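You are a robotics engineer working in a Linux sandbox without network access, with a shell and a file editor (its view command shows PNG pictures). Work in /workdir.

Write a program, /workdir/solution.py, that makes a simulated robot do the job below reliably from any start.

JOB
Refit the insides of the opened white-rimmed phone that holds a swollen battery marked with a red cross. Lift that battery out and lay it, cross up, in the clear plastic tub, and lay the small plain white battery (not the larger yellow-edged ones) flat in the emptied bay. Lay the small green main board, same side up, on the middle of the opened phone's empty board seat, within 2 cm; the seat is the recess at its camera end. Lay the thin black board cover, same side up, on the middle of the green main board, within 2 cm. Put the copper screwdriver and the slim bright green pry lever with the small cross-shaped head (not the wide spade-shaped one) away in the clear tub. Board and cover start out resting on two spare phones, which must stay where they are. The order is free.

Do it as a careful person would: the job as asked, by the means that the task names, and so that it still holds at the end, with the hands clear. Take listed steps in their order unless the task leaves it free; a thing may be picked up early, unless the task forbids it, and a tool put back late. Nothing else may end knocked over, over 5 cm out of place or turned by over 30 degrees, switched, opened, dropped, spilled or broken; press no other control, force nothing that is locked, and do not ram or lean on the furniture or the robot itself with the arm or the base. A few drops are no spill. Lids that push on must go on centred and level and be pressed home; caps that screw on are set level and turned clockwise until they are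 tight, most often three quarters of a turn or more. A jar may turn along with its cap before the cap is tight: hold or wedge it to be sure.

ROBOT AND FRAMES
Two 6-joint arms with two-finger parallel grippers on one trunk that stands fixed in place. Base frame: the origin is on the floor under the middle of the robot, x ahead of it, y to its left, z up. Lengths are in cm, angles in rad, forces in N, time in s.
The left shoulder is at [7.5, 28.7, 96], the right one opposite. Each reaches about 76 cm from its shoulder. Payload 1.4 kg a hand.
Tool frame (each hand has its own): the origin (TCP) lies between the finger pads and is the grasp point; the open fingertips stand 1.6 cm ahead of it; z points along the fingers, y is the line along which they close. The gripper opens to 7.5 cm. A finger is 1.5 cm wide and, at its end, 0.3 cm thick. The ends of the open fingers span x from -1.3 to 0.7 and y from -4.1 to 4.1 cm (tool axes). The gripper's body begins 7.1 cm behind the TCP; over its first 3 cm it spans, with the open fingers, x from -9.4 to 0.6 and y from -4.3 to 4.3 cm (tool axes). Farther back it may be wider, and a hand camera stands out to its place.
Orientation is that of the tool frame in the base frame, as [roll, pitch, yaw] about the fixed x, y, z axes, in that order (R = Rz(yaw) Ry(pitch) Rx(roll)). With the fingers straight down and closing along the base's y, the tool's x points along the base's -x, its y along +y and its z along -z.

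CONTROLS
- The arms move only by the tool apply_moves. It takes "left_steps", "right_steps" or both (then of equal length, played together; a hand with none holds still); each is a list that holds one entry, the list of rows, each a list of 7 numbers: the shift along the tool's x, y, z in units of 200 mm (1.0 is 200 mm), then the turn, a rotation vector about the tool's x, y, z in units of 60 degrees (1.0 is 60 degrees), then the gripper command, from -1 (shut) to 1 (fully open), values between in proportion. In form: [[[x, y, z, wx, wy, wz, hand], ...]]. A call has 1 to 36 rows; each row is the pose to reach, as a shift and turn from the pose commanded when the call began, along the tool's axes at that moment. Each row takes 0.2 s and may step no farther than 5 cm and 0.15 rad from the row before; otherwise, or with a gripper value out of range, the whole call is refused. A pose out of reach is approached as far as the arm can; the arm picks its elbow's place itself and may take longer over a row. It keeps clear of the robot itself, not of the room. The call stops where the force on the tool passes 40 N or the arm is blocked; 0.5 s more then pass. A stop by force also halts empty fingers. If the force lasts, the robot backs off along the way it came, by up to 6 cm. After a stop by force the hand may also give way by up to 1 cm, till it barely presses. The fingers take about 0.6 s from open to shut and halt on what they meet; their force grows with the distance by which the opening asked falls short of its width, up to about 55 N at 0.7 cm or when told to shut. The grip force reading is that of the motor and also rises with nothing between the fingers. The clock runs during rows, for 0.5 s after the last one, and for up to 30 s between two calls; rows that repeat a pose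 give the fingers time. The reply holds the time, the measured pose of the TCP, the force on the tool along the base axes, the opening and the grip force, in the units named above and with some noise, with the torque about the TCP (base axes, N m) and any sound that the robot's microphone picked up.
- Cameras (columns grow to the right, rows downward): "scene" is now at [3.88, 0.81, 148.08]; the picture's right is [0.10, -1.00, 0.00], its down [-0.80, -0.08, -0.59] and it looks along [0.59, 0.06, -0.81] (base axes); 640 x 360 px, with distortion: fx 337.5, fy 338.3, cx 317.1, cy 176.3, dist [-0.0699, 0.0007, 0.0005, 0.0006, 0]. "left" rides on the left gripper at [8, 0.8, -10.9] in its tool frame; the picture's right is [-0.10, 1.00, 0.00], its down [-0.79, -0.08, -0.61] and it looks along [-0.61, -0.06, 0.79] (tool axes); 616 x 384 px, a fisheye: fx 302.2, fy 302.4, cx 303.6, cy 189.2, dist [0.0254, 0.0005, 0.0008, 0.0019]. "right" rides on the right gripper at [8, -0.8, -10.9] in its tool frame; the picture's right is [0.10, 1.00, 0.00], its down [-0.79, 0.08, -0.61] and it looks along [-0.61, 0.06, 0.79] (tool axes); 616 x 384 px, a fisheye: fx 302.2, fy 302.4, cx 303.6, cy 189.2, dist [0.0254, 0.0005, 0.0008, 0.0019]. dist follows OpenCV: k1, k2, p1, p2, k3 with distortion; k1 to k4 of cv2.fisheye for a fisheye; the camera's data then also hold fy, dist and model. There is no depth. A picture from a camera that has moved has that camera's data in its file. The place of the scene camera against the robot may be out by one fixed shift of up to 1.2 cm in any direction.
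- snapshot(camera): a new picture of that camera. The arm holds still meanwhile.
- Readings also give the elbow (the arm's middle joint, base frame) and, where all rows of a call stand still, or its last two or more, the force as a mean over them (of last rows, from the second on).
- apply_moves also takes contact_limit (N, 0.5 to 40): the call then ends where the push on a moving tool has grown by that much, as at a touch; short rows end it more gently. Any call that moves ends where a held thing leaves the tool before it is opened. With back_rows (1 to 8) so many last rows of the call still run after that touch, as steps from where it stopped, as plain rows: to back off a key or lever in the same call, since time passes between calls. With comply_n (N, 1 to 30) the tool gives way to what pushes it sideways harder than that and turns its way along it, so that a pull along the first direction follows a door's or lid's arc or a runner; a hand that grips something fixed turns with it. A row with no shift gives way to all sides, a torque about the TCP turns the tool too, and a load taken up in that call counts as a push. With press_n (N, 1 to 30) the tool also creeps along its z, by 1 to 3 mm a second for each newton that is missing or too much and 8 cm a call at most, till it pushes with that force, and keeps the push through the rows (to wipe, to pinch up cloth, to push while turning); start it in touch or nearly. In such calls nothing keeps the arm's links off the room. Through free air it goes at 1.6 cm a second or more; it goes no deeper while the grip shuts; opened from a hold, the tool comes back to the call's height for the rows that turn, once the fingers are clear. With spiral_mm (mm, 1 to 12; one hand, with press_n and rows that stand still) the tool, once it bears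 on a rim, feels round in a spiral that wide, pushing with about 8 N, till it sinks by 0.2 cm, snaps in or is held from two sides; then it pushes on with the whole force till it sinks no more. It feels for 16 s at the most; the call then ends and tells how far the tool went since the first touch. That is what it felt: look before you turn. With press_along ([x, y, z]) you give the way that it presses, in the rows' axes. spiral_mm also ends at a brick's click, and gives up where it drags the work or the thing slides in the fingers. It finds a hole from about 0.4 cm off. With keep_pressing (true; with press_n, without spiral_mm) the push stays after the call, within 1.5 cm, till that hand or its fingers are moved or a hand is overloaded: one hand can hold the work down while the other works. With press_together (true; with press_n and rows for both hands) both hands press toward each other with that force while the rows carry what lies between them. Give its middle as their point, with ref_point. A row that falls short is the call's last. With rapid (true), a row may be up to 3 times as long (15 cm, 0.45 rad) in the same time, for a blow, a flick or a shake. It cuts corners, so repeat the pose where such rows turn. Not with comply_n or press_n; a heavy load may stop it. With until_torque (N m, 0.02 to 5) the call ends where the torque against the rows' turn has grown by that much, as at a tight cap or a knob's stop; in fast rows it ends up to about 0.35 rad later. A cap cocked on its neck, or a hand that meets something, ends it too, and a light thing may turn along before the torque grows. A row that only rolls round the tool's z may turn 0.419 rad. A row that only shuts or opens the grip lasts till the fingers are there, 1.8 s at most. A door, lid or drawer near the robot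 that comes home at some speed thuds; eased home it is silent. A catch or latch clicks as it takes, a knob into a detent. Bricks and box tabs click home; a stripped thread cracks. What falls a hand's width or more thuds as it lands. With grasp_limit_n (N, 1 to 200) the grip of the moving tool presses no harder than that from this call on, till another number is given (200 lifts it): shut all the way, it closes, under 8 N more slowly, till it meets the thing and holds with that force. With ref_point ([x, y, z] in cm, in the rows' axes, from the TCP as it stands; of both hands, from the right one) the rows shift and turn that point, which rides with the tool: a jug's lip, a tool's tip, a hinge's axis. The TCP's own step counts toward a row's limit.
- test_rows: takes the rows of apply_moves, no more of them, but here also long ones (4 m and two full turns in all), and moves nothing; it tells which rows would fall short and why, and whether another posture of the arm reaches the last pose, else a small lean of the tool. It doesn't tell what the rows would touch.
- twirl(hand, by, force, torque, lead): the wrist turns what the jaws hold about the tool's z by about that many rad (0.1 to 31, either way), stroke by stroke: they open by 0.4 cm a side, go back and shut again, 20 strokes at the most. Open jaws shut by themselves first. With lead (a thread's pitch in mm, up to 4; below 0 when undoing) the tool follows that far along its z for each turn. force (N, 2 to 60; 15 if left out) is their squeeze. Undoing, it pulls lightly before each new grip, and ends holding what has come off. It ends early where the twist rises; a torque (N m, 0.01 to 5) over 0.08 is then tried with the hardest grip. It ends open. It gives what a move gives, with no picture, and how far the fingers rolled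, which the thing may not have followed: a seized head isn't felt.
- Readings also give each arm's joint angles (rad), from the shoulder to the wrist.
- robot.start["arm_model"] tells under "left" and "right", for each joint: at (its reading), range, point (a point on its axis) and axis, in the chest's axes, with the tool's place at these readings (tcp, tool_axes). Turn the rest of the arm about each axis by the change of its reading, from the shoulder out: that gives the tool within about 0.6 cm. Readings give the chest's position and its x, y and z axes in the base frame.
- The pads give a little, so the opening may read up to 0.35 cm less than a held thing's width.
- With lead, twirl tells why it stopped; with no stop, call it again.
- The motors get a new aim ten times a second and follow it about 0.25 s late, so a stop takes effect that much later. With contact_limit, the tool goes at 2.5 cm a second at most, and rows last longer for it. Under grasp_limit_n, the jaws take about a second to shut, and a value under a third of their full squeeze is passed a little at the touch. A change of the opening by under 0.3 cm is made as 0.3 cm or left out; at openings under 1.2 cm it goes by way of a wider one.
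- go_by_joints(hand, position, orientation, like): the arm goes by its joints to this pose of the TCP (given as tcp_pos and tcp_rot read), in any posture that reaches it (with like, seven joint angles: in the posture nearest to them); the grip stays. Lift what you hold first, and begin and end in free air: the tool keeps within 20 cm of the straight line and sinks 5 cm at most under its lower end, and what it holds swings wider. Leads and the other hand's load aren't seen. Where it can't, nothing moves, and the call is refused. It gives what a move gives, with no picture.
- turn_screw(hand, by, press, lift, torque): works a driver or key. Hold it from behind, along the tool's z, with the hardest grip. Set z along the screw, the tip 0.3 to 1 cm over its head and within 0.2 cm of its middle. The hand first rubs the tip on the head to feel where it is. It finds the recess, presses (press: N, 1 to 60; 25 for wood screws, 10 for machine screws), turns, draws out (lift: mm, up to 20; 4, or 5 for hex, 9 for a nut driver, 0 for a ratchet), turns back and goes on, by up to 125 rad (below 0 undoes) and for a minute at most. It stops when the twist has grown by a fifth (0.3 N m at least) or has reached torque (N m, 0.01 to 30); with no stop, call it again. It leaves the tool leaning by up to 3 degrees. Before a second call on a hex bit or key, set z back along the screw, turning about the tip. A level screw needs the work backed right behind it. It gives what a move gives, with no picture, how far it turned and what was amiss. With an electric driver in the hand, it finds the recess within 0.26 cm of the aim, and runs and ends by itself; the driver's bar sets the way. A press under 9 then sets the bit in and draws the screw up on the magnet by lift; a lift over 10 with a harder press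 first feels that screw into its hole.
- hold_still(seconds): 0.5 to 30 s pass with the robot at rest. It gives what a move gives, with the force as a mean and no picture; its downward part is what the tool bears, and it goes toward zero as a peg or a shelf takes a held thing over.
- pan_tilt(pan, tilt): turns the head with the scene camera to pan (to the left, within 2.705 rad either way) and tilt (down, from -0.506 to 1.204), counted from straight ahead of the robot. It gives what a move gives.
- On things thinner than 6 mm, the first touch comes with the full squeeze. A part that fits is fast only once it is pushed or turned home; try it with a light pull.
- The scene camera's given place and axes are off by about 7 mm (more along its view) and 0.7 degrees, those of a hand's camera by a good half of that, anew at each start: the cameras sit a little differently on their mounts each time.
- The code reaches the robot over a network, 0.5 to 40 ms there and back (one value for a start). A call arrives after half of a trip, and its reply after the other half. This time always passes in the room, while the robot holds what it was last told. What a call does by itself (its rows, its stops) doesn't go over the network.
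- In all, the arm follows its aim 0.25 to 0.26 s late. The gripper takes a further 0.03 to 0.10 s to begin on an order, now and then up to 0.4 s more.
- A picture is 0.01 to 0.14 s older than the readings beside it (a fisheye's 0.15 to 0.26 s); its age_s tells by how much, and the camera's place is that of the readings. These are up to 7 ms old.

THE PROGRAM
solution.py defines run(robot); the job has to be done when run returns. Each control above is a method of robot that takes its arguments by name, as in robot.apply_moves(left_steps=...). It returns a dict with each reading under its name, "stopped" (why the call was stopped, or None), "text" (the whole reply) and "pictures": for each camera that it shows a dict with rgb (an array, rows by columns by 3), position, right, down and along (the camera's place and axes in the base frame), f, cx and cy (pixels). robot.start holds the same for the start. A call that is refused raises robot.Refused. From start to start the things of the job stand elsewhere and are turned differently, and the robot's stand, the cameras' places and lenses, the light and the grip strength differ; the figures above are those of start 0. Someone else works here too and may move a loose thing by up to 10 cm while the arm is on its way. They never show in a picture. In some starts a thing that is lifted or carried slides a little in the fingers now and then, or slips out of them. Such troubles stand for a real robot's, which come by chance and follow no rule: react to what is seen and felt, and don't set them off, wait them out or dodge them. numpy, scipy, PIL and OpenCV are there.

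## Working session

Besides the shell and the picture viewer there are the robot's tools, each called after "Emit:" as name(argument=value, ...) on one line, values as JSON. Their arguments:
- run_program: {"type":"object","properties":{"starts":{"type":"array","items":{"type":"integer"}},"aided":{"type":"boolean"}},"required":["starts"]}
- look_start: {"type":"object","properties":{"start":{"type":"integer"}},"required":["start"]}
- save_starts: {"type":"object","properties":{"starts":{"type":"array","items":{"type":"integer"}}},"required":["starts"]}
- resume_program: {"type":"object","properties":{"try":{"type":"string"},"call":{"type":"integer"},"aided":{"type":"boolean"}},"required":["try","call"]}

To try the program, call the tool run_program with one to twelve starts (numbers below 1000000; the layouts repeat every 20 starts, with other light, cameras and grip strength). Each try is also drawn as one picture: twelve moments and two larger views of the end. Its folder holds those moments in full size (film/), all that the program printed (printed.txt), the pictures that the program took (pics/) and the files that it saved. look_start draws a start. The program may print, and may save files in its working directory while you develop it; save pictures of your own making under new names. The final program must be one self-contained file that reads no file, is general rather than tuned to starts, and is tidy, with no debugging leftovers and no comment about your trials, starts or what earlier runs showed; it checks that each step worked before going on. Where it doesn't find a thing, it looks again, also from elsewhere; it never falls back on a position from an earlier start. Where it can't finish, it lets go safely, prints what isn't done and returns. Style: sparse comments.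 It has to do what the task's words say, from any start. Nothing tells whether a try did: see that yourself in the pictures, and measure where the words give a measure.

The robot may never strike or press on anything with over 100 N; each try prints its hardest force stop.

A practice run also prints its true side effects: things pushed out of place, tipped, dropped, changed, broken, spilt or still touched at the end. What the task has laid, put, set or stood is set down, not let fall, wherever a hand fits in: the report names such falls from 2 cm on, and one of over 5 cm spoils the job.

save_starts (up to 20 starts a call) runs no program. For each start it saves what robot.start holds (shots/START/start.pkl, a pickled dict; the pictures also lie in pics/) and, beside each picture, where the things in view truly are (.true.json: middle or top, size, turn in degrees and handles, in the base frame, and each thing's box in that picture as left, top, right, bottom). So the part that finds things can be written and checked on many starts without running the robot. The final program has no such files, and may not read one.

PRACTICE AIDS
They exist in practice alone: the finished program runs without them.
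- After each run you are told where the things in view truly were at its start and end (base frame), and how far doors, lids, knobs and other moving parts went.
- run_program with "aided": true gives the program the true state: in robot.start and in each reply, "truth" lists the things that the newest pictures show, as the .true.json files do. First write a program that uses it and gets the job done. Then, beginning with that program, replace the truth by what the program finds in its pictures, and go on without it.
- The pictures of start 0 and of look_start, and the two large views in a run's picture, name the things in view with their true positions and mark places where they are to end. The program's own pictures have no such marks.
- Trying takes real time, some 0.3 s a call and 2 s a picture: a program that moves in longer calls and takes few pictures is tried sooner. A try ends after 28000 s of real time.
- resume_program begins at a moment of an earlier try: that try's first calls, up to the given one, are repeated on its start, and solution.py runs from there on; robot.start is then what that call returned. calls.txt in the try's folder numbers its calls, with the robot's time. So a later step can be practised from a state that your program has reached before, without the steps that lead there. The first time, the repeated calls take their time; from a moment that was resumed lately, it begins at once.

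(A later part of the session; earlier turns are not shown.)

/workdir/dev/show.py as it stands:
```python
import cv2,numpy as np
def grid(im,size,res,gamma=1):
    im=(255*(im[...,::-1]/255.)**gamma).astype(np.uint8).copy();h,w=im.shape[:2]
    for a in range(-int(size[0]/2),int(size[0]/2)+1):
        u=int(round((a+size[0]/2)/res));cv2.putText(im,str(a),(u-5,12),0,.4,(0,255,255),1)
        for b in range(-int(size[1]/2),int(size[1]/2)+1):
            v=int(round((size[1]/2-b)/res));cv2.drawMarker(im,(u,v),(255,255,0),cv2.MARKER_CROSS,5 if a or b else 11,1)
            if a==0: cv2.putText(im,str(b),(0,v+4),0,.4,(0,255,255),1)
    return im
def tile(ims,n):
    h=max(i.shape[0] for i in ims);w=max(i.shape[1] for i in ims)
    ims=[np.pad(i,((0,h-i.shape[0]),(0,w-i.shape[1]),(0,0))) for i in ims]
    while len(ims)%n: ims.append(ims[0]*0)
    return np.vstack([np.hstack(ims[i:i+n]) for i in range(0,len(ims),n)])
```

```bash
cd /workdir/dev; cat src/60_job.py
```

```text
# ---------------------------------------------------------------- the job

ENDS, SIDES = (0.0, np.pi), (np.pi / 2, -np.pi / 2)
# turns: of the hand against the thing; along: where it is pinched; spare: extra opening; force: of the grip.
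Grip = namedtuple("Grip", "turns along spare force")
GRIPS = {
    "swollen battery": Grip(ENDS, 0.0, 0.8, 12),
    "screwdriver": Grip(ENDS, -0.5, 1.8, 15),
    "pry lever": Grip(ENDS, 0.3, 1.8, 12),
    "white battery": Grip(ENDS, 0.0, 0.8, 12),
    "main board": Grip(ENDS + SIDES, 0.0, 0.9, 8),
    "board cover": Grip(ENDS + SIDES, 0.0, 0.6, 8),
}
AFTER = {"white battery": "swollen battery", "board cover": "main board"}
LEANS = np.radians([0, 6, 12, 18, 24, 29, 34, 38, 42, 46, -7, -14, -21])
# A pose at which a thing may end, in the frame of another thing or of the table (None).
Goal = namedtuple("Goal", "cost anchor pose")


@dataclass
class Plan:
    cost: float
    arm: Arm
    grasp: Frame
    width: float
    source: Frame
    goal: Goal

    @property
    def held(self):
        return -0.4 < self.arm.gap - self.width < 0.08


def pinch(point, turn, lean):
    """The hand's pose that has the lowest part of its fingertips at this point."""
    hand = pointing((0, 0, 0), turn, lean)
    corners = hand([TIP, TIP * (-1, 1, 1)])
    share = np.clip(0.5 + 4 * lean, 0, 1)
    return hand.shifted(point - np.r_[(share * corners[0] + (1 - share) * corners[1])[:2], corners[:, 2].min()])


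class Job:
    def __init__(self, robot):
        self.robot, self.bench = robot, Bench(robot)
        self.poses, self.finished = self.bench.poses, self.bench.carriers
        self.misses = Counter()

    def resolve(self, goal):
        return self.poses[goal.anchor] @ goal.pose if goal.anchor else goal.pose

    def over(self, name, points):
        return depth_inside(points, self.poses[name], SHAPES[name].size)

    def goals(self, name):
        if name == "white battery":
            return [Goal(0, "phone", BAY)]
        if name == "main board":
            return [Goal(1.5 * (turn in ENDS), "phone", SEAT @ lying(0, 0, 0, turn)) for turn in SIDES + ENDS]
        if name == "board cover":
            return [Goal(0, "phone", SEAT @ lying(0, 0, 0.2, turn)) for turn in ENDS]
        if name == "swollen battery":
            return [Goal(2 * abs(y) + 0.2 * abs(x), "tub", lying(x, y, TUB_FILL, turn))
                    for x, y, turn in product((0, -2.5, 2.5), (0, -1.2, 1.2), ENDS + SIDES)]
        stowed = [self.poses["tub"].inverse()(self.poses[other].p)[1] for other in TOOLS if other in self.finished]
        goals = []
        for y, turn, roll in product((-3.9, 3.9, -3.3, 3.3), ENDS, (0, -0.15, 0.15, -0.3, 0.3, -0.5, 0.5)):
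            taken = any(abs(y - other) < 1.2 for other in stowed)
            pose = lying(0, y, TUB_FILL + 0.15 + 0.3 * taken, turn) @ Frame(R=rotation((roll, 0, 0)))
            goals.append(Goal(2 * (3.9 - abs(y)) + 6 * roll ** 2 + taken, "tub", pose))
        return goals

    def seating(self, view):
        """How clear a picture is, and whether it has the white battery's corners where a seated one's are."""
        shape, to_bay = SHAPES["white battery"], (self.bench.spot(view, "phone", trust=0.7) @ BAY).inverse()
        found = Sighting(view, shape, self.bench.spot(view, "white battery", 0.7, tracking=True), Sighting.LOOSE)
        pose, eye = to_bay @ found.pose, to_bay(view.pose.p)
        rays, corners = shape.solid(pose)[1::2] - eye, shape.solid(Frame())[1::2]
        apparent = eye + rays * ((corners - eye) / rays)[:, 2:]
        trace("   off", found.score, pose.p, np.degrees(pose.yaw), np.degrees(pose.tilt), (apparent - corners)[:, 0], (apparent - corners)[:, 1])
        return found.score, abs(apparent - corners).max() < BAY_PLAY + (0.06 if pose.tilt < 0.022 else -0.04)

    def seated(self):
        """Whether the white battery lies flat in the bay; glare or a no calls for a look from elsewhere."""
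        place = self.poses["white battery"].p
        if self.over("phone", place) < 2:
            return False
        verdicts = [self.seating(self.bench.seen_in["white battery"])]
        for yaw in (0.8, 0.0):
            clarity, flat = max(verdicts)
            if clarity < 0.75 or not (flat or len(verdicts) > 1):
                verdicts.append(self.seating(self.bench.inspect(place, yaw, height=4)))
        return max(verdicts)[1]

    def in_place(self, name, within):
        pose = self.poses[name]
        if name == "white battery":
            return self.seated()
        if name in ("main board", "board cover"):
            below = self.poses["main board"] if name == "board cover" else self.poses["phone"] @ SEAT
            trace("   off", pose.p - below.p)
            return norm((pose.p - below.p)[:2]) < within
        return self.over("tub", SHAPES[name].solid(pose)).min() > 0.1 and pose.tilt < 0.2

    # ---- planning

    def footing_cost(self, name, hand, width):
        """Whether a finger would meet the edge of a phone as it closes."""
        phones = [(spare, SHAPES["spare phone"].size) for spare in self.bench.spares]
        cost = 0.0
        for phone, sign in product(phones + [(self.poses["phone"], SHAPES["phone"].size)], (-1, 1)):
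            shut, wide = (depth_inside(hand([(x, sign * gap / 2, 1.6) for x in (0, 0.6)]), *phone).max()
                          for gap in (width, width + GRIPS[name].spare))
            cost += 2 * ramp(shut, -0.4, -0.1) * ramp(wide, 0.35, 0.1)
        return cost

    def workable(self, arm, hand, gap, room=0.13):
        x, y, z = (hand.inverse() @ self.poses["tub"])(SHAPES["tub"].points).T
        back = 1.6 - z
        touching = (back > -0.5) & (x < 1.1) & (x > -1.2 - 0.9 * back) & (abs(y) < gap / 2 + 0.6 + 0.3 * back)
        touching |= norm(np.c_[x, y, z] - arm.mount.p) < 4
        return not touching.any() and arm.reaches(hand, room)

    def plan(self, name, pose, goals, limit=np.inf):
        """The cheapest way to take a thing from this pose to one of the goals, or None."""
        grip, size, options = GRIPS[name], SHAPES[name].size, []
        for turn, lean, shift in product(grip.turns, LEANS, (0, -1, 1) if name == "main board" else (0,)):
            width = {"pry lever": 0.7}.get(name, size[int(turn in ENDS)])
            grasp = pinch((grip.along + shift * np.cos(turn), shift * np.sin(turn), 0), turn, lean)
            cost = (8 if lean > 0 else 20) * lean ** 2 + 0.3 * abs(shift) + self.footing_cost(name, pose @ grasp, width)
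            cost += self.misses[name, width]
            for arm in self.bench.arms:
                far = 0.01 * norm(pose.p - arm.chain.points[0]) + 0.1 * arm.parked
                options += [Plan(cost + far + goal.cost, arm, grasp, width, pose, goal) for goal in goals]
        can_pick = {}
        for plan in sorted(options, key=lambda plan: plan.cost):
            if plan.cost > limit:
                break
            if (plan.arm, plan.grasp) not in can_pick:
                can_pick[plan.arm, plan.grasp] = self.workable(plan.arm, pose @ plan.grasp, plan.width + grip.spare)
            if can_pick[plan.arm, plan.grasp]:
                if self.workable(plan.arm, self.resolve(plan.goal) @ plan.grasp, plan.width):
                    return plan
        return None

    def free_places(self, name):
        """Places on the table near the phone with room for a thing and the fingers."""
        others = [(pose, SHAPES[other].size) for other, pose in self.poses.items() if other != name]
        others += [(pose, SHAPES["spare phone"].size) for pose in self.bench.spares]
        middle = self.bench.cloth.middle
        places = plane_grid(middle[:2] - (7, 32), middle[:2] + (12, 32), 1.0, TABLE).reshape(-1, 3)
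        room = np.min([-depth_inside(places, *other) for other in others], axis=0)
        places, kept = places[room > 5.6], []
        for place in places[np.argsort(norm(places - self.poses["phone"].p))]:
            if all(norm(place - other) > 9 for other in kept):
                kept.append(place)
        return kept[:4]

    def route(self, name):
        """A direct plan, or else one that first lays the thing where it can be gripped anew."""
        pose, goals = self.poses[name], self.goals(name)
        best = self.plan(name, pose, goals)
        for place in self.free_places(name) if best is None or best.cost > 5 else ():
            for turn in np.arange(8) * np.pi / 4:
                stop = lying(*place, self.poses["phone"].yaw + turn)
                limit = min(best.cost - 3.5, 4.5) if best else 4.5
                onward = self.plan(name, stop, goals, limit)
                first = onward and self.plan(name, pose, [Goal(onward.cost + 3, None, stop)], best.cost if best else 12)
                best = first or best
            if best and not best.goal.anchor:
                break
        if best is None:
            raise Unreachable(name)
        trace("  plan", name, best.arm.side, best.cost, "lean", np.degrees(np.arcsin(-best.grasp.R[2, 0])), "width", best.width, best.goal.anchor, best.goal.pose.p, best.goal.pose.yaw)
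        return best

    # ---- handling

    @staticmethod
    def hover(arm, goal, aim, height, within):
        """Brings the hand to a height over the goal, which aim() finds anew in a fresh picture."""
        for k in range(6):
            arm.settle(goal.shifted(UP * height), within)
            goal = aim()
            trace("   hover", miss(arm.pose, goal.shifted(UP * height)) * DEG)
            if arm.is_at(goal.shifted(UP * height), (1.3 + 0.3 * k) * within):
                break
        return goal

    def touch_down(self, arm, goal, aim, height, within, beyond, push=0.6):
        for k in range(4):
            arm.lower(self.hover(arm, goal, aim, height, within), beyond, push)
            goal = aim()
            trace("   touch", miss(arm.pose, goal) * DEG, "tip", arm.pose(TIP))
            if arm.is_at(goal, (1.8 + 0.3 * k) * within + (0, 0, np.inf, np.inf, np.inf, 0)):
                break
        return goal

    def pick(self, name):
        """Lifts a thing and gives the plan for it."""
        bench, grip = self.bench, GRIPS[name]
        plan = self.route(name)
        for _ in range(4):
            arm, expected = plan.arm, self.poses[name]
            arm.opening = FULL_GAP
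            bench.travel(arm, (expected @ plan.grasp).shifted(UP * 5))
            pose = bench.spot(bench.look(arm), name, trust=0.75 if name in bench.seen_in else 1)
            if norm(pose.p - expected.p) < 2 and abs(wrap(pose.yaw - expected.yaw)) < 0.15:
                if self.workable(arm, pose @ plan.grasp, plan.width + grip.spare, 0.06):
                    break
            plan = self.route(name)
        else:
            raise Failed(f"the {name} does not stay in sight")

        def aim():
            found = bench.spot(bench.look(arm), name, trust=0.5, tracking=True)
            if norm(found.p - pose.p) > 2:
                raise Failed(f"the {name} has moved")
            return found @ plan.grasp

        # Little of a battery stands out of the bay, so the fingertips have to bear firmly on the ledges.
        in_bay = "battery" in name and self.over("phone", pose.p) > 2.5
        arm.opening = min(plan.width + grip.spare, FULL_GAP)
        within = ROUGH if name in TOOLS else CENTRED
        goal = self.touch_down(arm, pose @ plan.grasp, aim, SHAPES[name].size[2] + 0.8, within, 0.5, 0.6 + 0.9 * in_bay)
        if miss(arm.pose, goal)[2] > 0.6:
            arm.settle(goal.shifted(-0.25 * UP), np.minimum(within, 0.15))
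        arm.grip(grip.force)
        trace("   gripped", arm.gap)
        for _ in range(3):
            # Too wide a gap means that a finger has met the rim of a phone.
            if arm.gap > plan.width and not plan.held:
                arm.release(0.4)
                arm.rise(0.2, pace=0.2, rest=2)
                arm.grip(grip.force)
                trace("   gripped again", arm.gap, arm.pose(TIP))
        if not plan.held:
            self.misses[name, plan.width] += 1
            raise Failed(f"the fingers missed the {name}")
        # What the fingertips stand on tells the thing's height better than a picture does.
        pose = self.poses[name]
        felt = tip_height(arm.pose) - 0.2 * in_bay - pose.p[2]
        arm.load = arm.pose.inverse() @ pose.shifted(UP * felt * (abs(felt) < 0.35 or name in TOOLS))
        arm.rise(0.6, pace=0.15)
        arm.rise(1.2, pace=1.0)
        trace("   lifted", arm.gap, felt)
        return plan

    def look_loaded(self, name, plan):
        """Takes a picture, notes how the thing sits in the fingers and gives the rest of the view."""
        arm, shape = plan.arm, SHAPES[name]
        self.poses[name] = arm.pose @ arm.load
        if not plan.held:
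            raise Failed(f"the {name} has slipped out")
        view = self.bench.look(arm)
        self.poses[name] = arm.pose @ arm.load
        found = Sighting(view, shape, self.poses[name])
        leeway = (1, 1, 0.15, 0.08 if name in PLATES else 1e-3, 0.08, 0.1)
        slid = self.bench.near(view, name, leeway, self.poses[name].p[2], 1.0)
        trace("    flat/slid", found.score, slid.score, found.pose.step_to(slid.pose) * DEG)
        if slid.score > 1.35 * found.score:
            found = slid
        trace_sighting(self.bench, name, found, "held")
        if found.score > 0.6 * Bench.SURE[name]:
            self.poses[name], arm.load = found.pose, arm.pose.inverse() @ found.pose
        return view.without([shape.solid(self.poses[name], 0.1)], 1)

    def ferry(self, arm, name, goal):
        """Carries a thing to above its goal, as low as can be and round the tub if it doesn't go there."""
        start, end = arm.pose(TIP), goal(TIP)
        aside = np.cross(end - start, UP) / (norm(end - start) + 1e-6)
        for shift in (0, 3, -3, 6, -6, 9, -9):
            via = (start + end) / 2 + shift * aside
            if self.over("tub", np.linspace([start, via], [via, end], 12)).max() < -norm(SHAPES[name].size) / 2 - 0.8:
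                height = 2.6
                break
        else:
            shift, height = 0, SHAPES["tub"].size[2] + 0.7
        hang = max(hand(TIP)[2] - min(SHAPES[name].solid(hand @ arm.load)[:, 2].min(), tip_height(hand))
                   for hand in (arm.pose, goal))
        height += TABLE + hang
        self.bench.travel(arm, goal.shifted(UP * (height - end[2])), height, 2.5, shift * aside)

    def place(self, name, plan):
        arm, bench, anchor = plan.arm, self.bench, plan.goal.anchor

        def hand_for(goal):
            return self.resolve(goal) @ arm.load.inverse()

        def aim(tracking=True):
            view = self.look_loaded(name, plan)
            if anchor:
                bench.spot(view, anchor, 0.5 if tracking else 0.7, tracking)
            return arm.eased(hand_for(plan.goal))

        self.look_loaded(name, plan)
        goal = hand_for(plan.goal)
        choices = [plan.goal] + sorted(self.goals(name) if anchor else [], key=lambda other: other.cost)
        for _ in range(4):
            self.ferry(arm, name, goal)
            aim(tracking=False)
            plan.goal = next((other for other in choices if self.workable(arm, hand_for(other), plan.width, 0.05)), plan.goal)
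            goal = arm.eased(hand_for(plan.goal))
            if norm(miss(arm.pose, goal)[:2]) < 1.2:
                break
        if self.over("phone", goal(TIP)) > 0:
            # The fingers have no room in the phone's recesses, so they stop at its rim.
            goal = self.hover(arm, goal, aim, 1.3, ROUGH)
            height = max(TABLE + SHAPES["phone"].size[2] + 0.15 - tip_height(goal), 0.1)
            self.hover(arm, goal, aim, height, FINE if "battery" in name else FINE * (1.6, 2, 1.2, 1.5, 1.5, 1.5))
        elif anchor and name in TOOLS:
            # Bearing down beside the middle would tip what lies in the tub.
            self.hover(arm, self.hover(arm, goal, aim, 1.3, ROUGH), aim, 0, np.minimum(ROUGH, 0.2))
        else:
            self.touch_down(arm, goal, aim, 1.3, ROUGH, 1.4)
        held = arm.pose @ arm.load
        self.poses[name] = lying(*held.p[:2], bench.ground(held.p), held.yaw)
        arm.release(0.5)
        arm.rise(1.0, pace=0.5)
        arm.rise(3.5, rest=2)
        arm.release(FULL_GAP)
        view = bench.look(arm)
        if anchor:
            bench.spot(view, anchor, trust=0.5, tracking=True)
        # A tool may roll out of sight inside the tub.
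        with suppress(Lost if anchor and name in TOOLS else ()):
            bench.spot(view, name, trust=0.7, tracking=True)

    def let_go(self):
        """Sets down whatever a hand still holds and lifts the hands clear."""
        for arm in self.bench.arms:
            if arm.parked:
                continue
            with suppress(Failed, self.robot.Refused):
                if arm.load and arm.gap > 0.3:
                    arm.lower(arm.pose, 8)
            with suppress(Failed, self.robot.Refused):
                if arm.opening == 0:
                    arm.release(0.8)
                arm.rise(max(TABLE + 7 - arm.pose(TIP)[2], 0.5))
            if arm.adrift:
                arm.park()

    def carry(self, name):
        plan = self.pick(name)
        try:
            self.place(name, plan)
        except Lost:
            if plan.arm.load:
                self.place(name, replace(plan, goal=Goal(0, None, plan.source)))
            raise
        finally:
            if plan.arm.opening == 0:
                held = plan.arm.pose @ plan.grasp.inverse()
                self.poses[name] = lying(*held.p[:2], TABLE + 0.5, held.yaw)

    def transfer(self, name, lost):
        """Works on a thing until it is seen in its place; lost lists what has to be looked for first."""
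        unreachable = 0
        for attempt in range(10):
            try:
                if not lost:
                    self.carry(name)
                while lost:
                    self.bench.find(lost[0])
                    del lost[0]
                if self.in_place(name, 0.8 if attempt < 3 else 1.5):
                    self.finished[name] = self.goals(name)[0].anchor
                    return
            except (Failed, self.robot.Refused) as trouble:
                print(f"{name}: {trouble}")
                trace("TROUBLE", name, trouble)
                self.let_go()
                unreachable += isinstance(trouble, Unreachable)
                if lost or unreachable > 1:
                    return
                lost = list(dict.fromkeys([getattr(trouble, "thing", name), name]))

    def review(self):
        """Looks at the phone and the tub once more and gives the things that have left their places."""
        gone = []
        for anchor in set(self.finished.values()):
            view = self.bench.inspect(self.poses[anchor].p, height=7)
            try:
                self.bench.spot(view, anchor, trust=0.7)
            except Lost:
                self.bench.find(anchor)
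            for name in PLATES + TOOLS:
                covered = name == "main board" and "board cover" in self.finished
                if self.finished.get(name) == anchor and not covered:
                    before = self.poses[name]
                    try:
                        shift = self.bench.spot(self.bench.seen_in[anchor], name, 0.5, tracking=True).p - before.p
                        gone += [name] * bool(norm(shift[:2]) > 1 and not self.in_place(name, 1.5))
                    except Lost:
                        gone += [name] * (name in PLATES)
        trace("review", gone)
        return gone

    def run(self):
        self.bench.survey()
        gone = []
        for _ in range(2):
            for name in GRIPS:
                if name not in self.finished and (name not in AFTER or AFTER[name] in self.finished):
                    trace("=====", name)
                    self.transfer(name, [name] * (name in gone))
            gone = self.review()
            for name in gone:
                del self.finished[name]
            if not gone:
                break


def run(robot):
    job = Job(robot)
    try:
        job.run()
    except (Failed, robot.Refused) as trouble:
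        print("Stopped:", trouble)
        job.let_go()
    for arm in job.bench.arms:
        with suppress(Failed, robot.Refused):
            arm.park()
    left = [name for name in GRIPS if name not in job.finished]
    print("Not done: " + ", ".join(left) if left else "All six things are in place.")
```

```bash
cd /workdir/dev; cat wrap.py exp5.py ed.py; cat lib.py; cat pics.py ss.py
```

```text
# ================================================================ dev wrapper
import pickle, sys, time, traceback
np.set_printoptions(precision=2, suppress=True, linewidth=200)
DEG = np.array([1, 1, 1, 57.3, 57.3, 57.3])
NOTES = []
class Spy:
    def __init__(s, robot):
        s.robot = robot; s.start = robot.start; s.Refused = robot.Refused; s.log = [('start', {}, robot.start)]
    def __getattr__(s, name):
        def call(**kw):
            r = getattr(s.robot, name)(**kw); s.log.append((name, kw, r))
            extra = {k: v for k, v in r.items() if k not in s.start and 'mean' not in k and 'allow' not in k and k != 'taken' and 'stop' not in k}
            if extra or r.get('stopped'): trace('!!', name, str(r.get('stopped'))[:70], extra)
            return r
        return call
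def trace(*a):
    print('[%d]' % (len(SPY.log) - 1), *[round(float(x), 2) if isinstance(x, (float, np.floating)) else x for x in a], file=OUT)
def pack(f): return None if f is None else (f.p, f.R)
def trace_view(bench, arm, view, guess):
    idx = next(i for i in range(len(SPY.log) - 1, 0, -1) if SPY.log[i][0] == 'snapshot' and np.array_equal(list(SPY.log[i][2]['pictures'].values())[0]['rgb'][:20], view.rgb[:20]))
    NOTES.append(('view', idx, arm.side, pack(view.pose), pack(arm.mount), view.gap, view.q, {k: pack(v) for k, v in bench.poses.items()}, pack(arm.load), pack(guess), pack(bench.cloth.view.pose), view.alike))
    trace('    view', idx, arm.side[0], view.alike, guess.step_to(view.pose) * DEG)
TRUE = {'phone': 'opened phone', 'tub': 'parts tub', 'white battery': 'spare battery'}
def trace_sighting(bench, name, s, tag):
    t = SPY.log[-1][2].get('truth') or []
    t = [x for x in (t if isinstance(t, list) else t['things']) if x['name'] == TRUE.get(name, name) and 'centre' in x]
    NOTES.append(('sight', len(SPY.log) - 1, name, pack(s.pose), s.score, tag))
    trace('    see', name, tag, 'score', s.score, 'seen', s.seen, s.pose.p, 'yaw', np.degrees(s.pose.yaw), 'tilt', np.degrees(s.pose.tilt), *(['true', t[0]['centre'], t[0].get('foot_top_z')] if t else []))
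_run = run
def run(robot):
    global SPY, OUT
    SPY = Spy(robot); OUT = open('out.txt', 'w', buffering=1); t = time.process_time()
    try: _run(SPY)
    finally:
        trace('cpu', time.process_time() - t); pickle.dump(SPY.log, open('log.pkl', 'wb')); pickle.dump(NOTES, open('notes.pkl', 'wb'))


def _exp(self):
    b = self.bench; b.survey(); self.transfer('swollen battery', [])
    rng = np.random.default_rng(int(abs(self.robot.start['left_tcp_pos'][0]) * 100))
    def true(n):
        for _, _, r in SPY.log[::-1]:
            t = r.get('truth') or []
            for x in (t if isinstance(t, list) else t['things']):
                if x['name'] == TRUE.get(n, n) and 'centre' in x: return np.r_[x['centre'], x.get('yaw', 0)]
    name = 'white battery'
    self.transfer(name, [])
    for k in range(5):
        off = (rng.normal() * 0.7, rng.choice((-1, 1)) * rng.uniform(0.5, 1.8), rng.normal() * 0.1)
        self.goals = lambda n: [Goal(0, 'phone', BAY @ lying(off[0], off[1], 0.55, off[2]))]
        self.in_place = lambda *a: True
        self.finished.pop(name, None); trace('===== mis', k, off)
        self.transfer(name, [])
        del self.goals, self.in_place
        self.finished.pop(name, None); self.misses.clear(); n0 = len(SPY.log); a = true(name) - true('phone'); p = true('phone'); trace('===== fix', k)
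        self.transfer(name, [name])
        print('FIX', k, n0, len(SPY.log) - n0, a, '->', true(name) - true('phone'), 'phone', true('phone') - p, name in self.finished)
Job.run = _exp
class Ed:
    def __init__(s,p):
        import glob;s.p=glob.glob('/workdir/dev/src/'+p+'*')[0];s.s=open(s.p).read()
    def __call__(s,a,b):
        assert s.s.count(a)==1,(a,s.s.count(a));s.s=s.s.replace(a,b);open(s.p,'w').write(s.s)
    def between(s,a,b,new):
        assert s.s.count(a)==1,(a,s.s.count(a));i=s.s.index(a);j=s.s.index(b,i+len(a)) if b else len(s.s);s.s=s.s[:i]+new+s.s[j:];open(s.p,'w').write(s.s)
import os
os.environ['OMP_NUM_THREADS']=os.environ['OPENBLAS_NUM_THREADS']='1'
import glob,pickle,sys,time,json
for _f in sorted(glob.glob('/workdir/dev/src/*.py')): exec(compile(open(_f).read(),_f,'exec'))
np.set_printoptions(precision=2,suppress=True,linewidth=200)
from show import grid as gridded, tile
def ortho(v,pose,size,res,z=0,g=1):
    a=np.arange(-size[0]/2,size[0]/2+1e-6,res);b=np.arange(-size[1]/2,size[1]/2+1e-6,res);A,B=np.meshgrid(a,-b)
    return gridded(np.clip(sample(v.rgb,v.project(pose(np.stack([A,B,A*0+z],-1))),cv2.INTER_CUBIC),0,255),size,res,g)
def layout(s):
    T={}
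    for f in glob.glob(f'/workdir/shots/{s%20}/pics/*.true.json'):
        for t in json.load(open(f))['things']:
            if 'centre' in t and 'yaw' in t:T[t['name']]=t
    c=T['opened phone']['centre']
    T['small phone']=dict(centre=[c[0]+9,c[1]+13,76.5],size=[5.9,11.6,1],yaw=0,foot_top_z=[76,77])
    return T
def true_solids(T):
    out=[]
    for n,t in T.items():
        s=t['size'][:2] if n!='screwdriver' else [1,13]
        out.append(lying(*t['centre'][:2],0,np.radians(t['yaw']))([(a*(s[0]/2+.7),b*(s[1]/2+.7),z) for a in(-1,1) for b in(-1,1) for z in(76,t['foot_top_z'][1])]))
    return out
NAMES={'phone':('opened phone',90,0),'tub':('parts tub',0,0),'swollen battery':('swollen battery',90,-.22),'white battery':('spare battery',90,-.22),'main board':('main board',0,0),'board cover':('board cover',90,0),'screwdriver':('screwdriver',90,-.4),'pry lever':('pry lever',-90,0),'spare phone':('small phone',90,0)}
def true_pose(T,n):
    k,dy,dx=NAMES[n];t=T[k];f=lying(*t['centre'][:2],{'screwdriver':76.2,'swollen battery':76.35}.get(n,t['foot_top_z'][0]),np.radians(t['yaw']+dy));return f@Frame((dx,0,0))
def overlay(s,size=None,res=.02,g=.8):
    sh=s.shape;size=size or tuple(np.ceil(sh.size[:2]+1.5));v=s.view;z=np.median(sh.points[:,2])
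    im=ortho(v,s.pose,size,res,z,g)
    P,_=sh.edges(s.pose,v.pose,0);inv=s.pose.inverse();P=inv(P);c=inv(v.pose.p);P=c+(P-c)*((z-c[2])/(P[:,2]-c[2]))[:,None]
    for p,m,w in zip(P,s.marks,s.shown): cv2.circle(im,(int(round((p[0]+size[0]/2)/res)),int(round((size[1]/2-p[1])/res))),2,(128,128,128) if not w else (0,255,0) if m>.5 else (255,0,255),-1)
    return im
def segments(sh):
    key=np.c_[sh.out[:,:2].round(2),sh.channel,sh.sign,(sh.points*sh.out).sum(1).round(2),sh.points[:,2]]
    return np.r_[0,np.cumsum(abs(np.diff(key,axis=0)).max(1)>1e-3)]
def regress(sights,minn=1):
    sh=sights[0].shape;seg=segments(sh);rows=[]
    for s in sights:
        v=s.view;px=norm(s.pose.p-v.pose.p)/v.focal[0]
        P,ac,off,st,shown=s.measure(px,3.5);out=sh.out@s.pose.R.T;u=v.project(P)
        a=((v.project(P+1e-3*out)-u)*ac).sum(1)*1e3;b=((v.project(P+1e-3*s.pose.R[:,2])-u)*ac).sum(1)*1e3
        wall=(((v.pose.p-P)*out).sum(1)>0)&(sh.foot!=sh.points[:,2])
        rows.append(np.c_[seg,a,b*~wall,b*wall,off,st*shown])
    R=np.vstack(rows);o=[]
    for k in range(seg.max()+1):
        r=R[R[:,0]==k];x=np.zeros(3);m=seg==k
        if m.sum()<minn:continue
        for _ in range(8):
            w=r[:,5]/(1+(r[:,4]-r[:,1:4]@x)**2)/m.sum();x=np.linalg.solve((r[:,1:4].T*w)@r[:,1:4]+np.diag([1,8,8]),(r[:,1:4].T*w)@r[:,4])
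        o.append('c%d%+d(%.2f %.2f %.2f)n(%.1f %.1f): d%+.2f z%+.2f f%+.2f s%.1f'%(sh.channel[m][0],sh.sign[m][0],*sh.points[m].mean(0),*sh.out[m][0,:2],*x,r[:,5].mean()))
    for i in range(0,len(o),3):print('  '+' | '.join(o[i:i+3]))

def trace(*a): pass
trace_view=trace_sighting=trace;DEG=np.array([1,1,1,57.3,57.3,57.3])
def unpack(t): return None if t is None else Frame(*t)
class Run:
    def __init__(s,name):
        s.name=name;d=f'/workdir/runs/{name}/';s.L=pickle.load(open(d+'log.pkl','rb'));s.N=pickle.load(open(d+'notes.pkl','rb'))
        s.views={n[1]:n for n in s.N if n[0]=='view'};s.sights=[n for n in s.N if n[0]=='sight']
    def view(s,i):
        n=s.views[i];v=View(s.L[i][2]['pictures'][n[2]]);v=v.without(gripper_solids(n[5]),4,unpack(n[4]));v.pose=unpack(n[3]);v.gap=n[5];v.mount=unpack(n[4]);v.load=unpack(n[8]);v.poses={k:unpack(p) for k,p in n[7].items()};return v
    def truth(s,i):
        t=s.L[i][2].get('truth') or [];return {x['name']:x for x in (t if isinstance(t,list) else t['things']) if 'centre' in x}
    def sight(s,i,name): return unpack([n for n in s.sights if n[1]==i and n[2]==name][0][3])
def parts(s): return [round(float(x),2) for x in [s.marks[s.shown].mean() if s.shown.any() else 0]+[s.colour_fit(c) for c in sorted(set(s.shape.colour))]]
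def crop(s,k=4,pad=12,g=.7):
    v=s.view;P,_=s.shape.edges(s.pose,v.pose,0);u=v.project(P);lo=np.maximum(np.floor(u.min(0)-pad),0).astype(int);hi=np.ceil(u.max(0)+pad).astype(int)
    im=(255*(v.rgb[lo[1]:hi[1],lo[0]:hi[0],::-1]/255)**g).astype(np.uint8);im=cv2.resize(im,None,fx=k,fy=k,interpolation=cv2.INTER_CUBIC)
    for p,m,w in zip((u-lo+.5)*k-.5,s.marks,s.shown): cv2.circle(im,(int(round(p[0])),int(round(p[1]))),2,(128,128,128) if not w else (0,255,0) if m>.5 else (255,0,255),-1)
    return im
def fake_bench(v):
    b=object.__new__(Bench);b.arms=[];b.poses=dict(v.poses);b.carriers={};b.seen_in={};b.spares=[];return b
import sys,pickle,numpy as np,cv2
from show import tile
ims=[];cache={}
for a in sys.argv[1:]:
    if not a.isdigit(): run=a;L=pickle.load(open(f'/workdir/runs/{run}/log.pkl','rb'));continue
    i=int(a)
    im=np.array(list(L[i][2]['pictures'].values())[0]['rgb'],np.uint8)[...,::-1].copy()
    cv2.putText(im,run[4:]+' '+a,(5,20),0,.6,(255,255,0),2);ims.append(im)
cv2.imwrite('/tmp/a.png',tile(ims,min(3,len(ims)) if len(ims)!=4 else 2))
"""ss.py name RUN:idx[:tag] ... crops of logged sightings"""
from lib import *
name=sys.argv[1];ims=[];cache={}
for a in sys.argv[2:]:
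    r,i,*tag=a.split(':');i=int(i)
    if r not in cache: cache={r:Run(r.replace('_','_start'))}
    R=cache[r];v=R.view(i);p=[n for n in R.sights if n[1]==i and n[2]==name and (not tag or n[5]==tag[0])][0]
    s=Sighting(v,SHAPES[name],unpack(p[3]),Sighting.LEVEL if name in PLATES else Sighting.FLAT)
    l=Sighting(v,s.shape,Sighting(v,s.shape,s.pose,Sighting.LOOSE).pose,Sighting.LOOSE)
    print(a,round(p[4],2),round(s.score,2),round(s.seen,2),parts(s),s.pose.p,'loose',round(l.score,2),parts(l),round(np.degrees(l.pose.tilt),1));im=crop(s,3,20);k=420/im.shape[0];ims.append(cv2.resize(im,None,fx=k,fy=k))
rows=[np.hstack(ims[i:i+4]) for i in range(0,len(ims),4)];w=max(r.shape[1] for r in rows)
cv2.imwrite('/tmp/a.png',np.vstack([np.pad(r,((0,0),(0,w-r.shape[1]),(0,0))) for r in rows]))
```

```bash
cd /workdir/dev; python pics.py 018_start69 52 && cp /tmp/a.png /tmp/b.png; grep -v ' view \|flat/slid\|lower\|hover' ../runs/018_start69/out.txt | sed -n '/===== screw/,/===== pry/p' | cut -c1-220 | head -30
```

```text
[96] ===== screwdriver
[96]   plan screwdriver right 0.74 lean -0.0 width 0.75 tub [0.   3.9  1.85] 0.0
[100]     see screwdriver near score 0.61 seen 1.0 [42.62  0.74 76.1 ] yaw -0.1 tilt 0.0
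[103]     see screwdriver near score 0.62 seen 1.0 [42.73  0.74 76.1 ] yaw 0.04 tilt 0.0
[106]     see screwdriver near score 0.54 seen 1.0 [42.67  0.77 76.1 ] yaw 0.07 tilt 0.0
[106]    touch [ 0.01  0.06 -0.01 -0.14  0.05 -0.01] tip [41.56  0.71 76.11]
[108]    gripped 0.71
[110]    lifted 0.69 0.01
[111]     see screwdriver held score 0.37 seen 0.5 [41.7   0.38 76.97] yaw 0.43 tilt 3.41
[113]     see screwdriver held score 0.34 seen 0.5 [51.19 -4.95 80.87] yaw 89.34 tilt 8.29
[113]     see tub near score 0.74 seen 0.52 [55.17 -5.23 76.  ] yaw 90.44 tilt 0.0
[126]     see screwdriver held score 0.3 seen 0.53 [49.6  -3.79 79.81] yaw -87.73 tilt 3.64
[126]     see tub near score 0.67 seen 0.57 [56.59 -5.61 76.  ] yaw 88.38 tilt 0.0
[126] TROUBLE screwdriver the right arm cannot reach [53. -6. 81.]
[137] !! apply_moves None {'right hand out of reach, approached as far as the arm can': "row 1 (row 1: the arm can't take that pose from this posture; short by 0.0 cm and 0.07 rad)"}
[141]     see screwdriver near score 0.03 seen 1.0 [48.15 -5.92 76.1 ] yaw -92.67 tilt 0.0
[141]     see screwdriver wide score 0.61 seen 1.0 [47.65 -4.5  76.1 ] yaw -86.11 tilt 0.0
[141]   plan screwdriver left 1.59 lean 18.0 width 0.75 tub [0.   3.9  1.85] 3.14
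[145]     see screwdriver near score 0.63 seen 1.0 [47.38 -4.52 76.1 ] yaw -88.05 tilt 0.0
[147]     see screwdriver near score 0.68 seen 1.0 [47.45 -4.69 76.1 ] yaw -87.0 tilt 0.0
[150]     see screwdriver near score 0.65 seen 1.0 [47.52 -5.3  76.1 ] yaw -87.0 tilt 0.0
[150]    touch [ 0.61 -0.14  0.17 -0.08  0.14 -0.18] tip [47.61 -4.19 75.93]
[152]     see screwdriver near score 0.65 seen 1.0 [47.5  -4.41 76.1 ] yaw -86.35 tilt 0.0
[154]     see screwdriver near score 0.67 seen 1.0 [47.67 -4.7  76.1 ] yaw -86.33 tilt 0.0
[157]     see screwdriver near score 0.67 seen 1.0 [47.66 -5.19 76.1 ] yaw -86.43 tilt 0.0
[157]    touch [ 0.85  0.24  0.17  0.85 -0.81 -0.29] tip [47.33 -3.86 75.93]
[159]     see screwdriver near score 0.69 seen 1.0 [47.55 -4.54 76.1 ] yaw -86.67 tilt 0.0
[162]     see screwdriver near score 0.69 seen 1.0 [47.67 -4.65 76.1 ] yaw -86.25 tilt 0.0
[165]     see screwdriver near score 0.65 seen 1.0 [47.64 -5.16 76.1 ] yaw -86.52 tilt 0.0
[165]    touch [ 0.51  0.07  0.18  0.23 -0.07 -0.3 ] tip [47.51 -4.15 75.92]
```

```bash
cd /workdir/dev; sed -n '/^\[110\]/,/^\[151\]/p' ../runs/018_start69/out.txt | cut -c1-200 | head -50; python pics.py 018_start69 52 113 126 141 147 150; sed -n '114,130p' ../runs/018_start69/calls.txt | cut -c1-120
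```

```text
[110]    lifted 0.69 0.01
[111]     view 111 r 0.97 [-0.11  0.01 -0.37 -0.24  0.16  0.07]
[111]     flat/slid 0.25 0.37 [-0.54  0.05  0.06  0.62  2.57  1.17]
[111]     see screwdriver held score 0.37 seen 0.5 [41.7   0.38 76.97] yaw 0.43 tilt 3.41
[113]     view 113 r 0.97 [-0.14  0.2   0.17  0.34 -0.25  0.21]
[113]     flat/slid 0.34 0.32 [-0.05 -0.05  0.01 -1.29  8.26 -0.16]
[113]     see screwdriver held score 0.34 seen 0.5 [51.19 -4.95 80.87] yaw 89.34 tilt 8.29
[113]     see tub near score 0.74 seen 0.52 [55.17 -5.23 76.  ] yaw 90.44 tilt 0.0
[126]     view 126 r 0.88 [-0.21  0.29  0.33  0.27  0.28  0.43]
[126]     flat/slid 0.3 0.32 [ 0.03 -0.23 -0.19 -7.82 -0.31  0.56]
[126]     see screwdriver held score 0.3 seen 0.53 [49.6  -3.79 79.81] yaw -87.73 tilt 3.64
[126]     see tub near score 0.67 seen 0.57 [56.59 -5.61 76.  ] yaw 88.38 tilt 0.0
[126]    hover [ 1.67  3.14 -0.67  3.03 -2.02 -3.89]
[126] TROUBLE screwdriver the right arm cannot reach [53. -6. 81.]
[127]     lower 0.4 [ 0.12  0.31  0.06  0.63 -0.25 -0.35]
[128]     lower 1.0 [ 0.05  0.48  0.64  0.91 -0.13 -0.22]
[129]     lower 1.6 [-0.01  0.6   1.03  1.2  -0.01 -0.08]
[130]     lower 2.2 [-0.07  0.73  1.35  1.54  0.05 -0.01]
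[131]     lower 2.8 [-0.09  0.92  1.93  1.88  0.06  0.06]
[132]     lower 3.4 [-0.11  0.98  2.24  2.11  0.06  0.12]
[133]     lower 4.0 [-0.2   1.27  2.64  2.78  0.38 -0.  ]
[134]     lower 4.6 [-0.29  1.65  3.22  3.57  0.65 -0.19]
[135]     lower 5.2 [-0.34  1.89  3.56  4.15  0.75  0.07]
[136]     lower 5.8 [-0.33  1.92  3.58  4.26  0.66 -0.11]
[137] !! apply_moves None {'right hand out of reach, approached as far as the arm can': "row 1 (row 1: the arm can't take that pose from this posture; short by 0.0 cm and 0.07 rad)"}
[141]     view 141 r 0.98 [ 0.07 -0.04 -0.04 -0.03 -0.48 -0.51]
[141]     see screwdriver near score 0.03 seen 1.0 [48.15 -5.92 76.1 ] yaw -92.67 tilt 0.0
[141]     see screwdriver wide score 0.61 seen 1.0 [47.65 -4.5  76.1 ] yaw -86.11 tilt 0.0
[141]   plan screwdriver left 1.59 lean 18.0 width 0.75 tub [0.   3.9  1.85] 3.14
[145]     view 145 l 0.95 [ 0.08  0.3  -0.08  0.07 -0.26 -0.06]
[145]     see screwdriver near score 0.63 seen 1.0 [47.38 -4.52 76.1 ] yaw -88.05 tilt 0.0
[147]     view 147 l 0.95 [0.18 0.09 0.17 0.08 0.09 0.06]
[147]     see screwdriver near score 0.68 seen 1.0 [47.45 -4.69 76.1 ] yaw -87.0 tilt 0.0
[147]    hover [ 0.29 -0.19 -0.41  0.03  0.02  0.84]
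[148]     lower 0.4 [-0.02 -0.11  0.18 -0.2   0.11 -0.02]
[149]     lower 1.0 [-0.04 -0.1   0.23 -0.2   0.11 -0.07]
[150]     view 150 l 0.97 [ 0.08  0.04  0.06 -0.04  0.12  0.1 ]
[150]     see screwdriver near score 0.65 seen 1.0 [47.52 -5.3  76.1 ] yaw -87.0 tilt 0.0
[150]    touch [ 0.61 -0.14  0.17 -0.08  0.14 -0.18] tip [47.61 -4.19 75.93]
[152]     view 152 l 0.95 [-0.   -0.04 -0.04  0.02  0.02  0.12]
[152]     see screwdriver near score 0.65 seen 1.0 [47.5  -4.41 76.1 ] yaw -86.35 tilt 0.0
[152]    hover [-0.83  0.13  0.11  0.13  0.03  0.49]
[154]     view 154 l 0.96 [-0.01 -0.04  0.01  0.03  0.08  0.07]
[154]     see screwdriver near score 0.67 seen 1.0 [47.67 -4.7  76.1 ] yaw -86.33 tilt 0.0
[154]    hover [ 0.34  0.19  0.31  0.37 -0.39 -0.1 ]
[155]     lower 0.4 [ 0.3   0.36  0.21  0.64 -0.73  0.18]
[156]     lower 1.0 [ 0.39  0.25  0.28  0.74 -0.85 -0.18]
[157]     view 157 l 0.96 [-0.02 -0.03  0.1  -0.05  0.1   0.01]
[157]     see screwdriver near score 0.67 seen 1.0 [47.66 -5.19 76.1 ] yaw -86.43 tilt 0.0
[157]    touch [ 0.85  0.24  0.17  0.85 -0.81 -0.29] tip [47.33 -3.86 75.93]
114 225.9 s apply_moves
115 226.9 s apply_moves
116 228.2 s apply_moves
117 229.5 s apply_moves
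118 230.8 s apply_moves
119 232.1 s apply_moves
120 233.4 s apply_moves
121 234.8 s apply_moves
122 236.1 s apply_moves
123 237.4 s apply_moves
124 238.7 s apply_moves
125 240.0 s apply_moves
126 240.1 s snapshot
127 242.1 s apply_moves
128 244.0 s apply_moves
129 245.9 s apply_moves
130 248.0 s apply_moves
```

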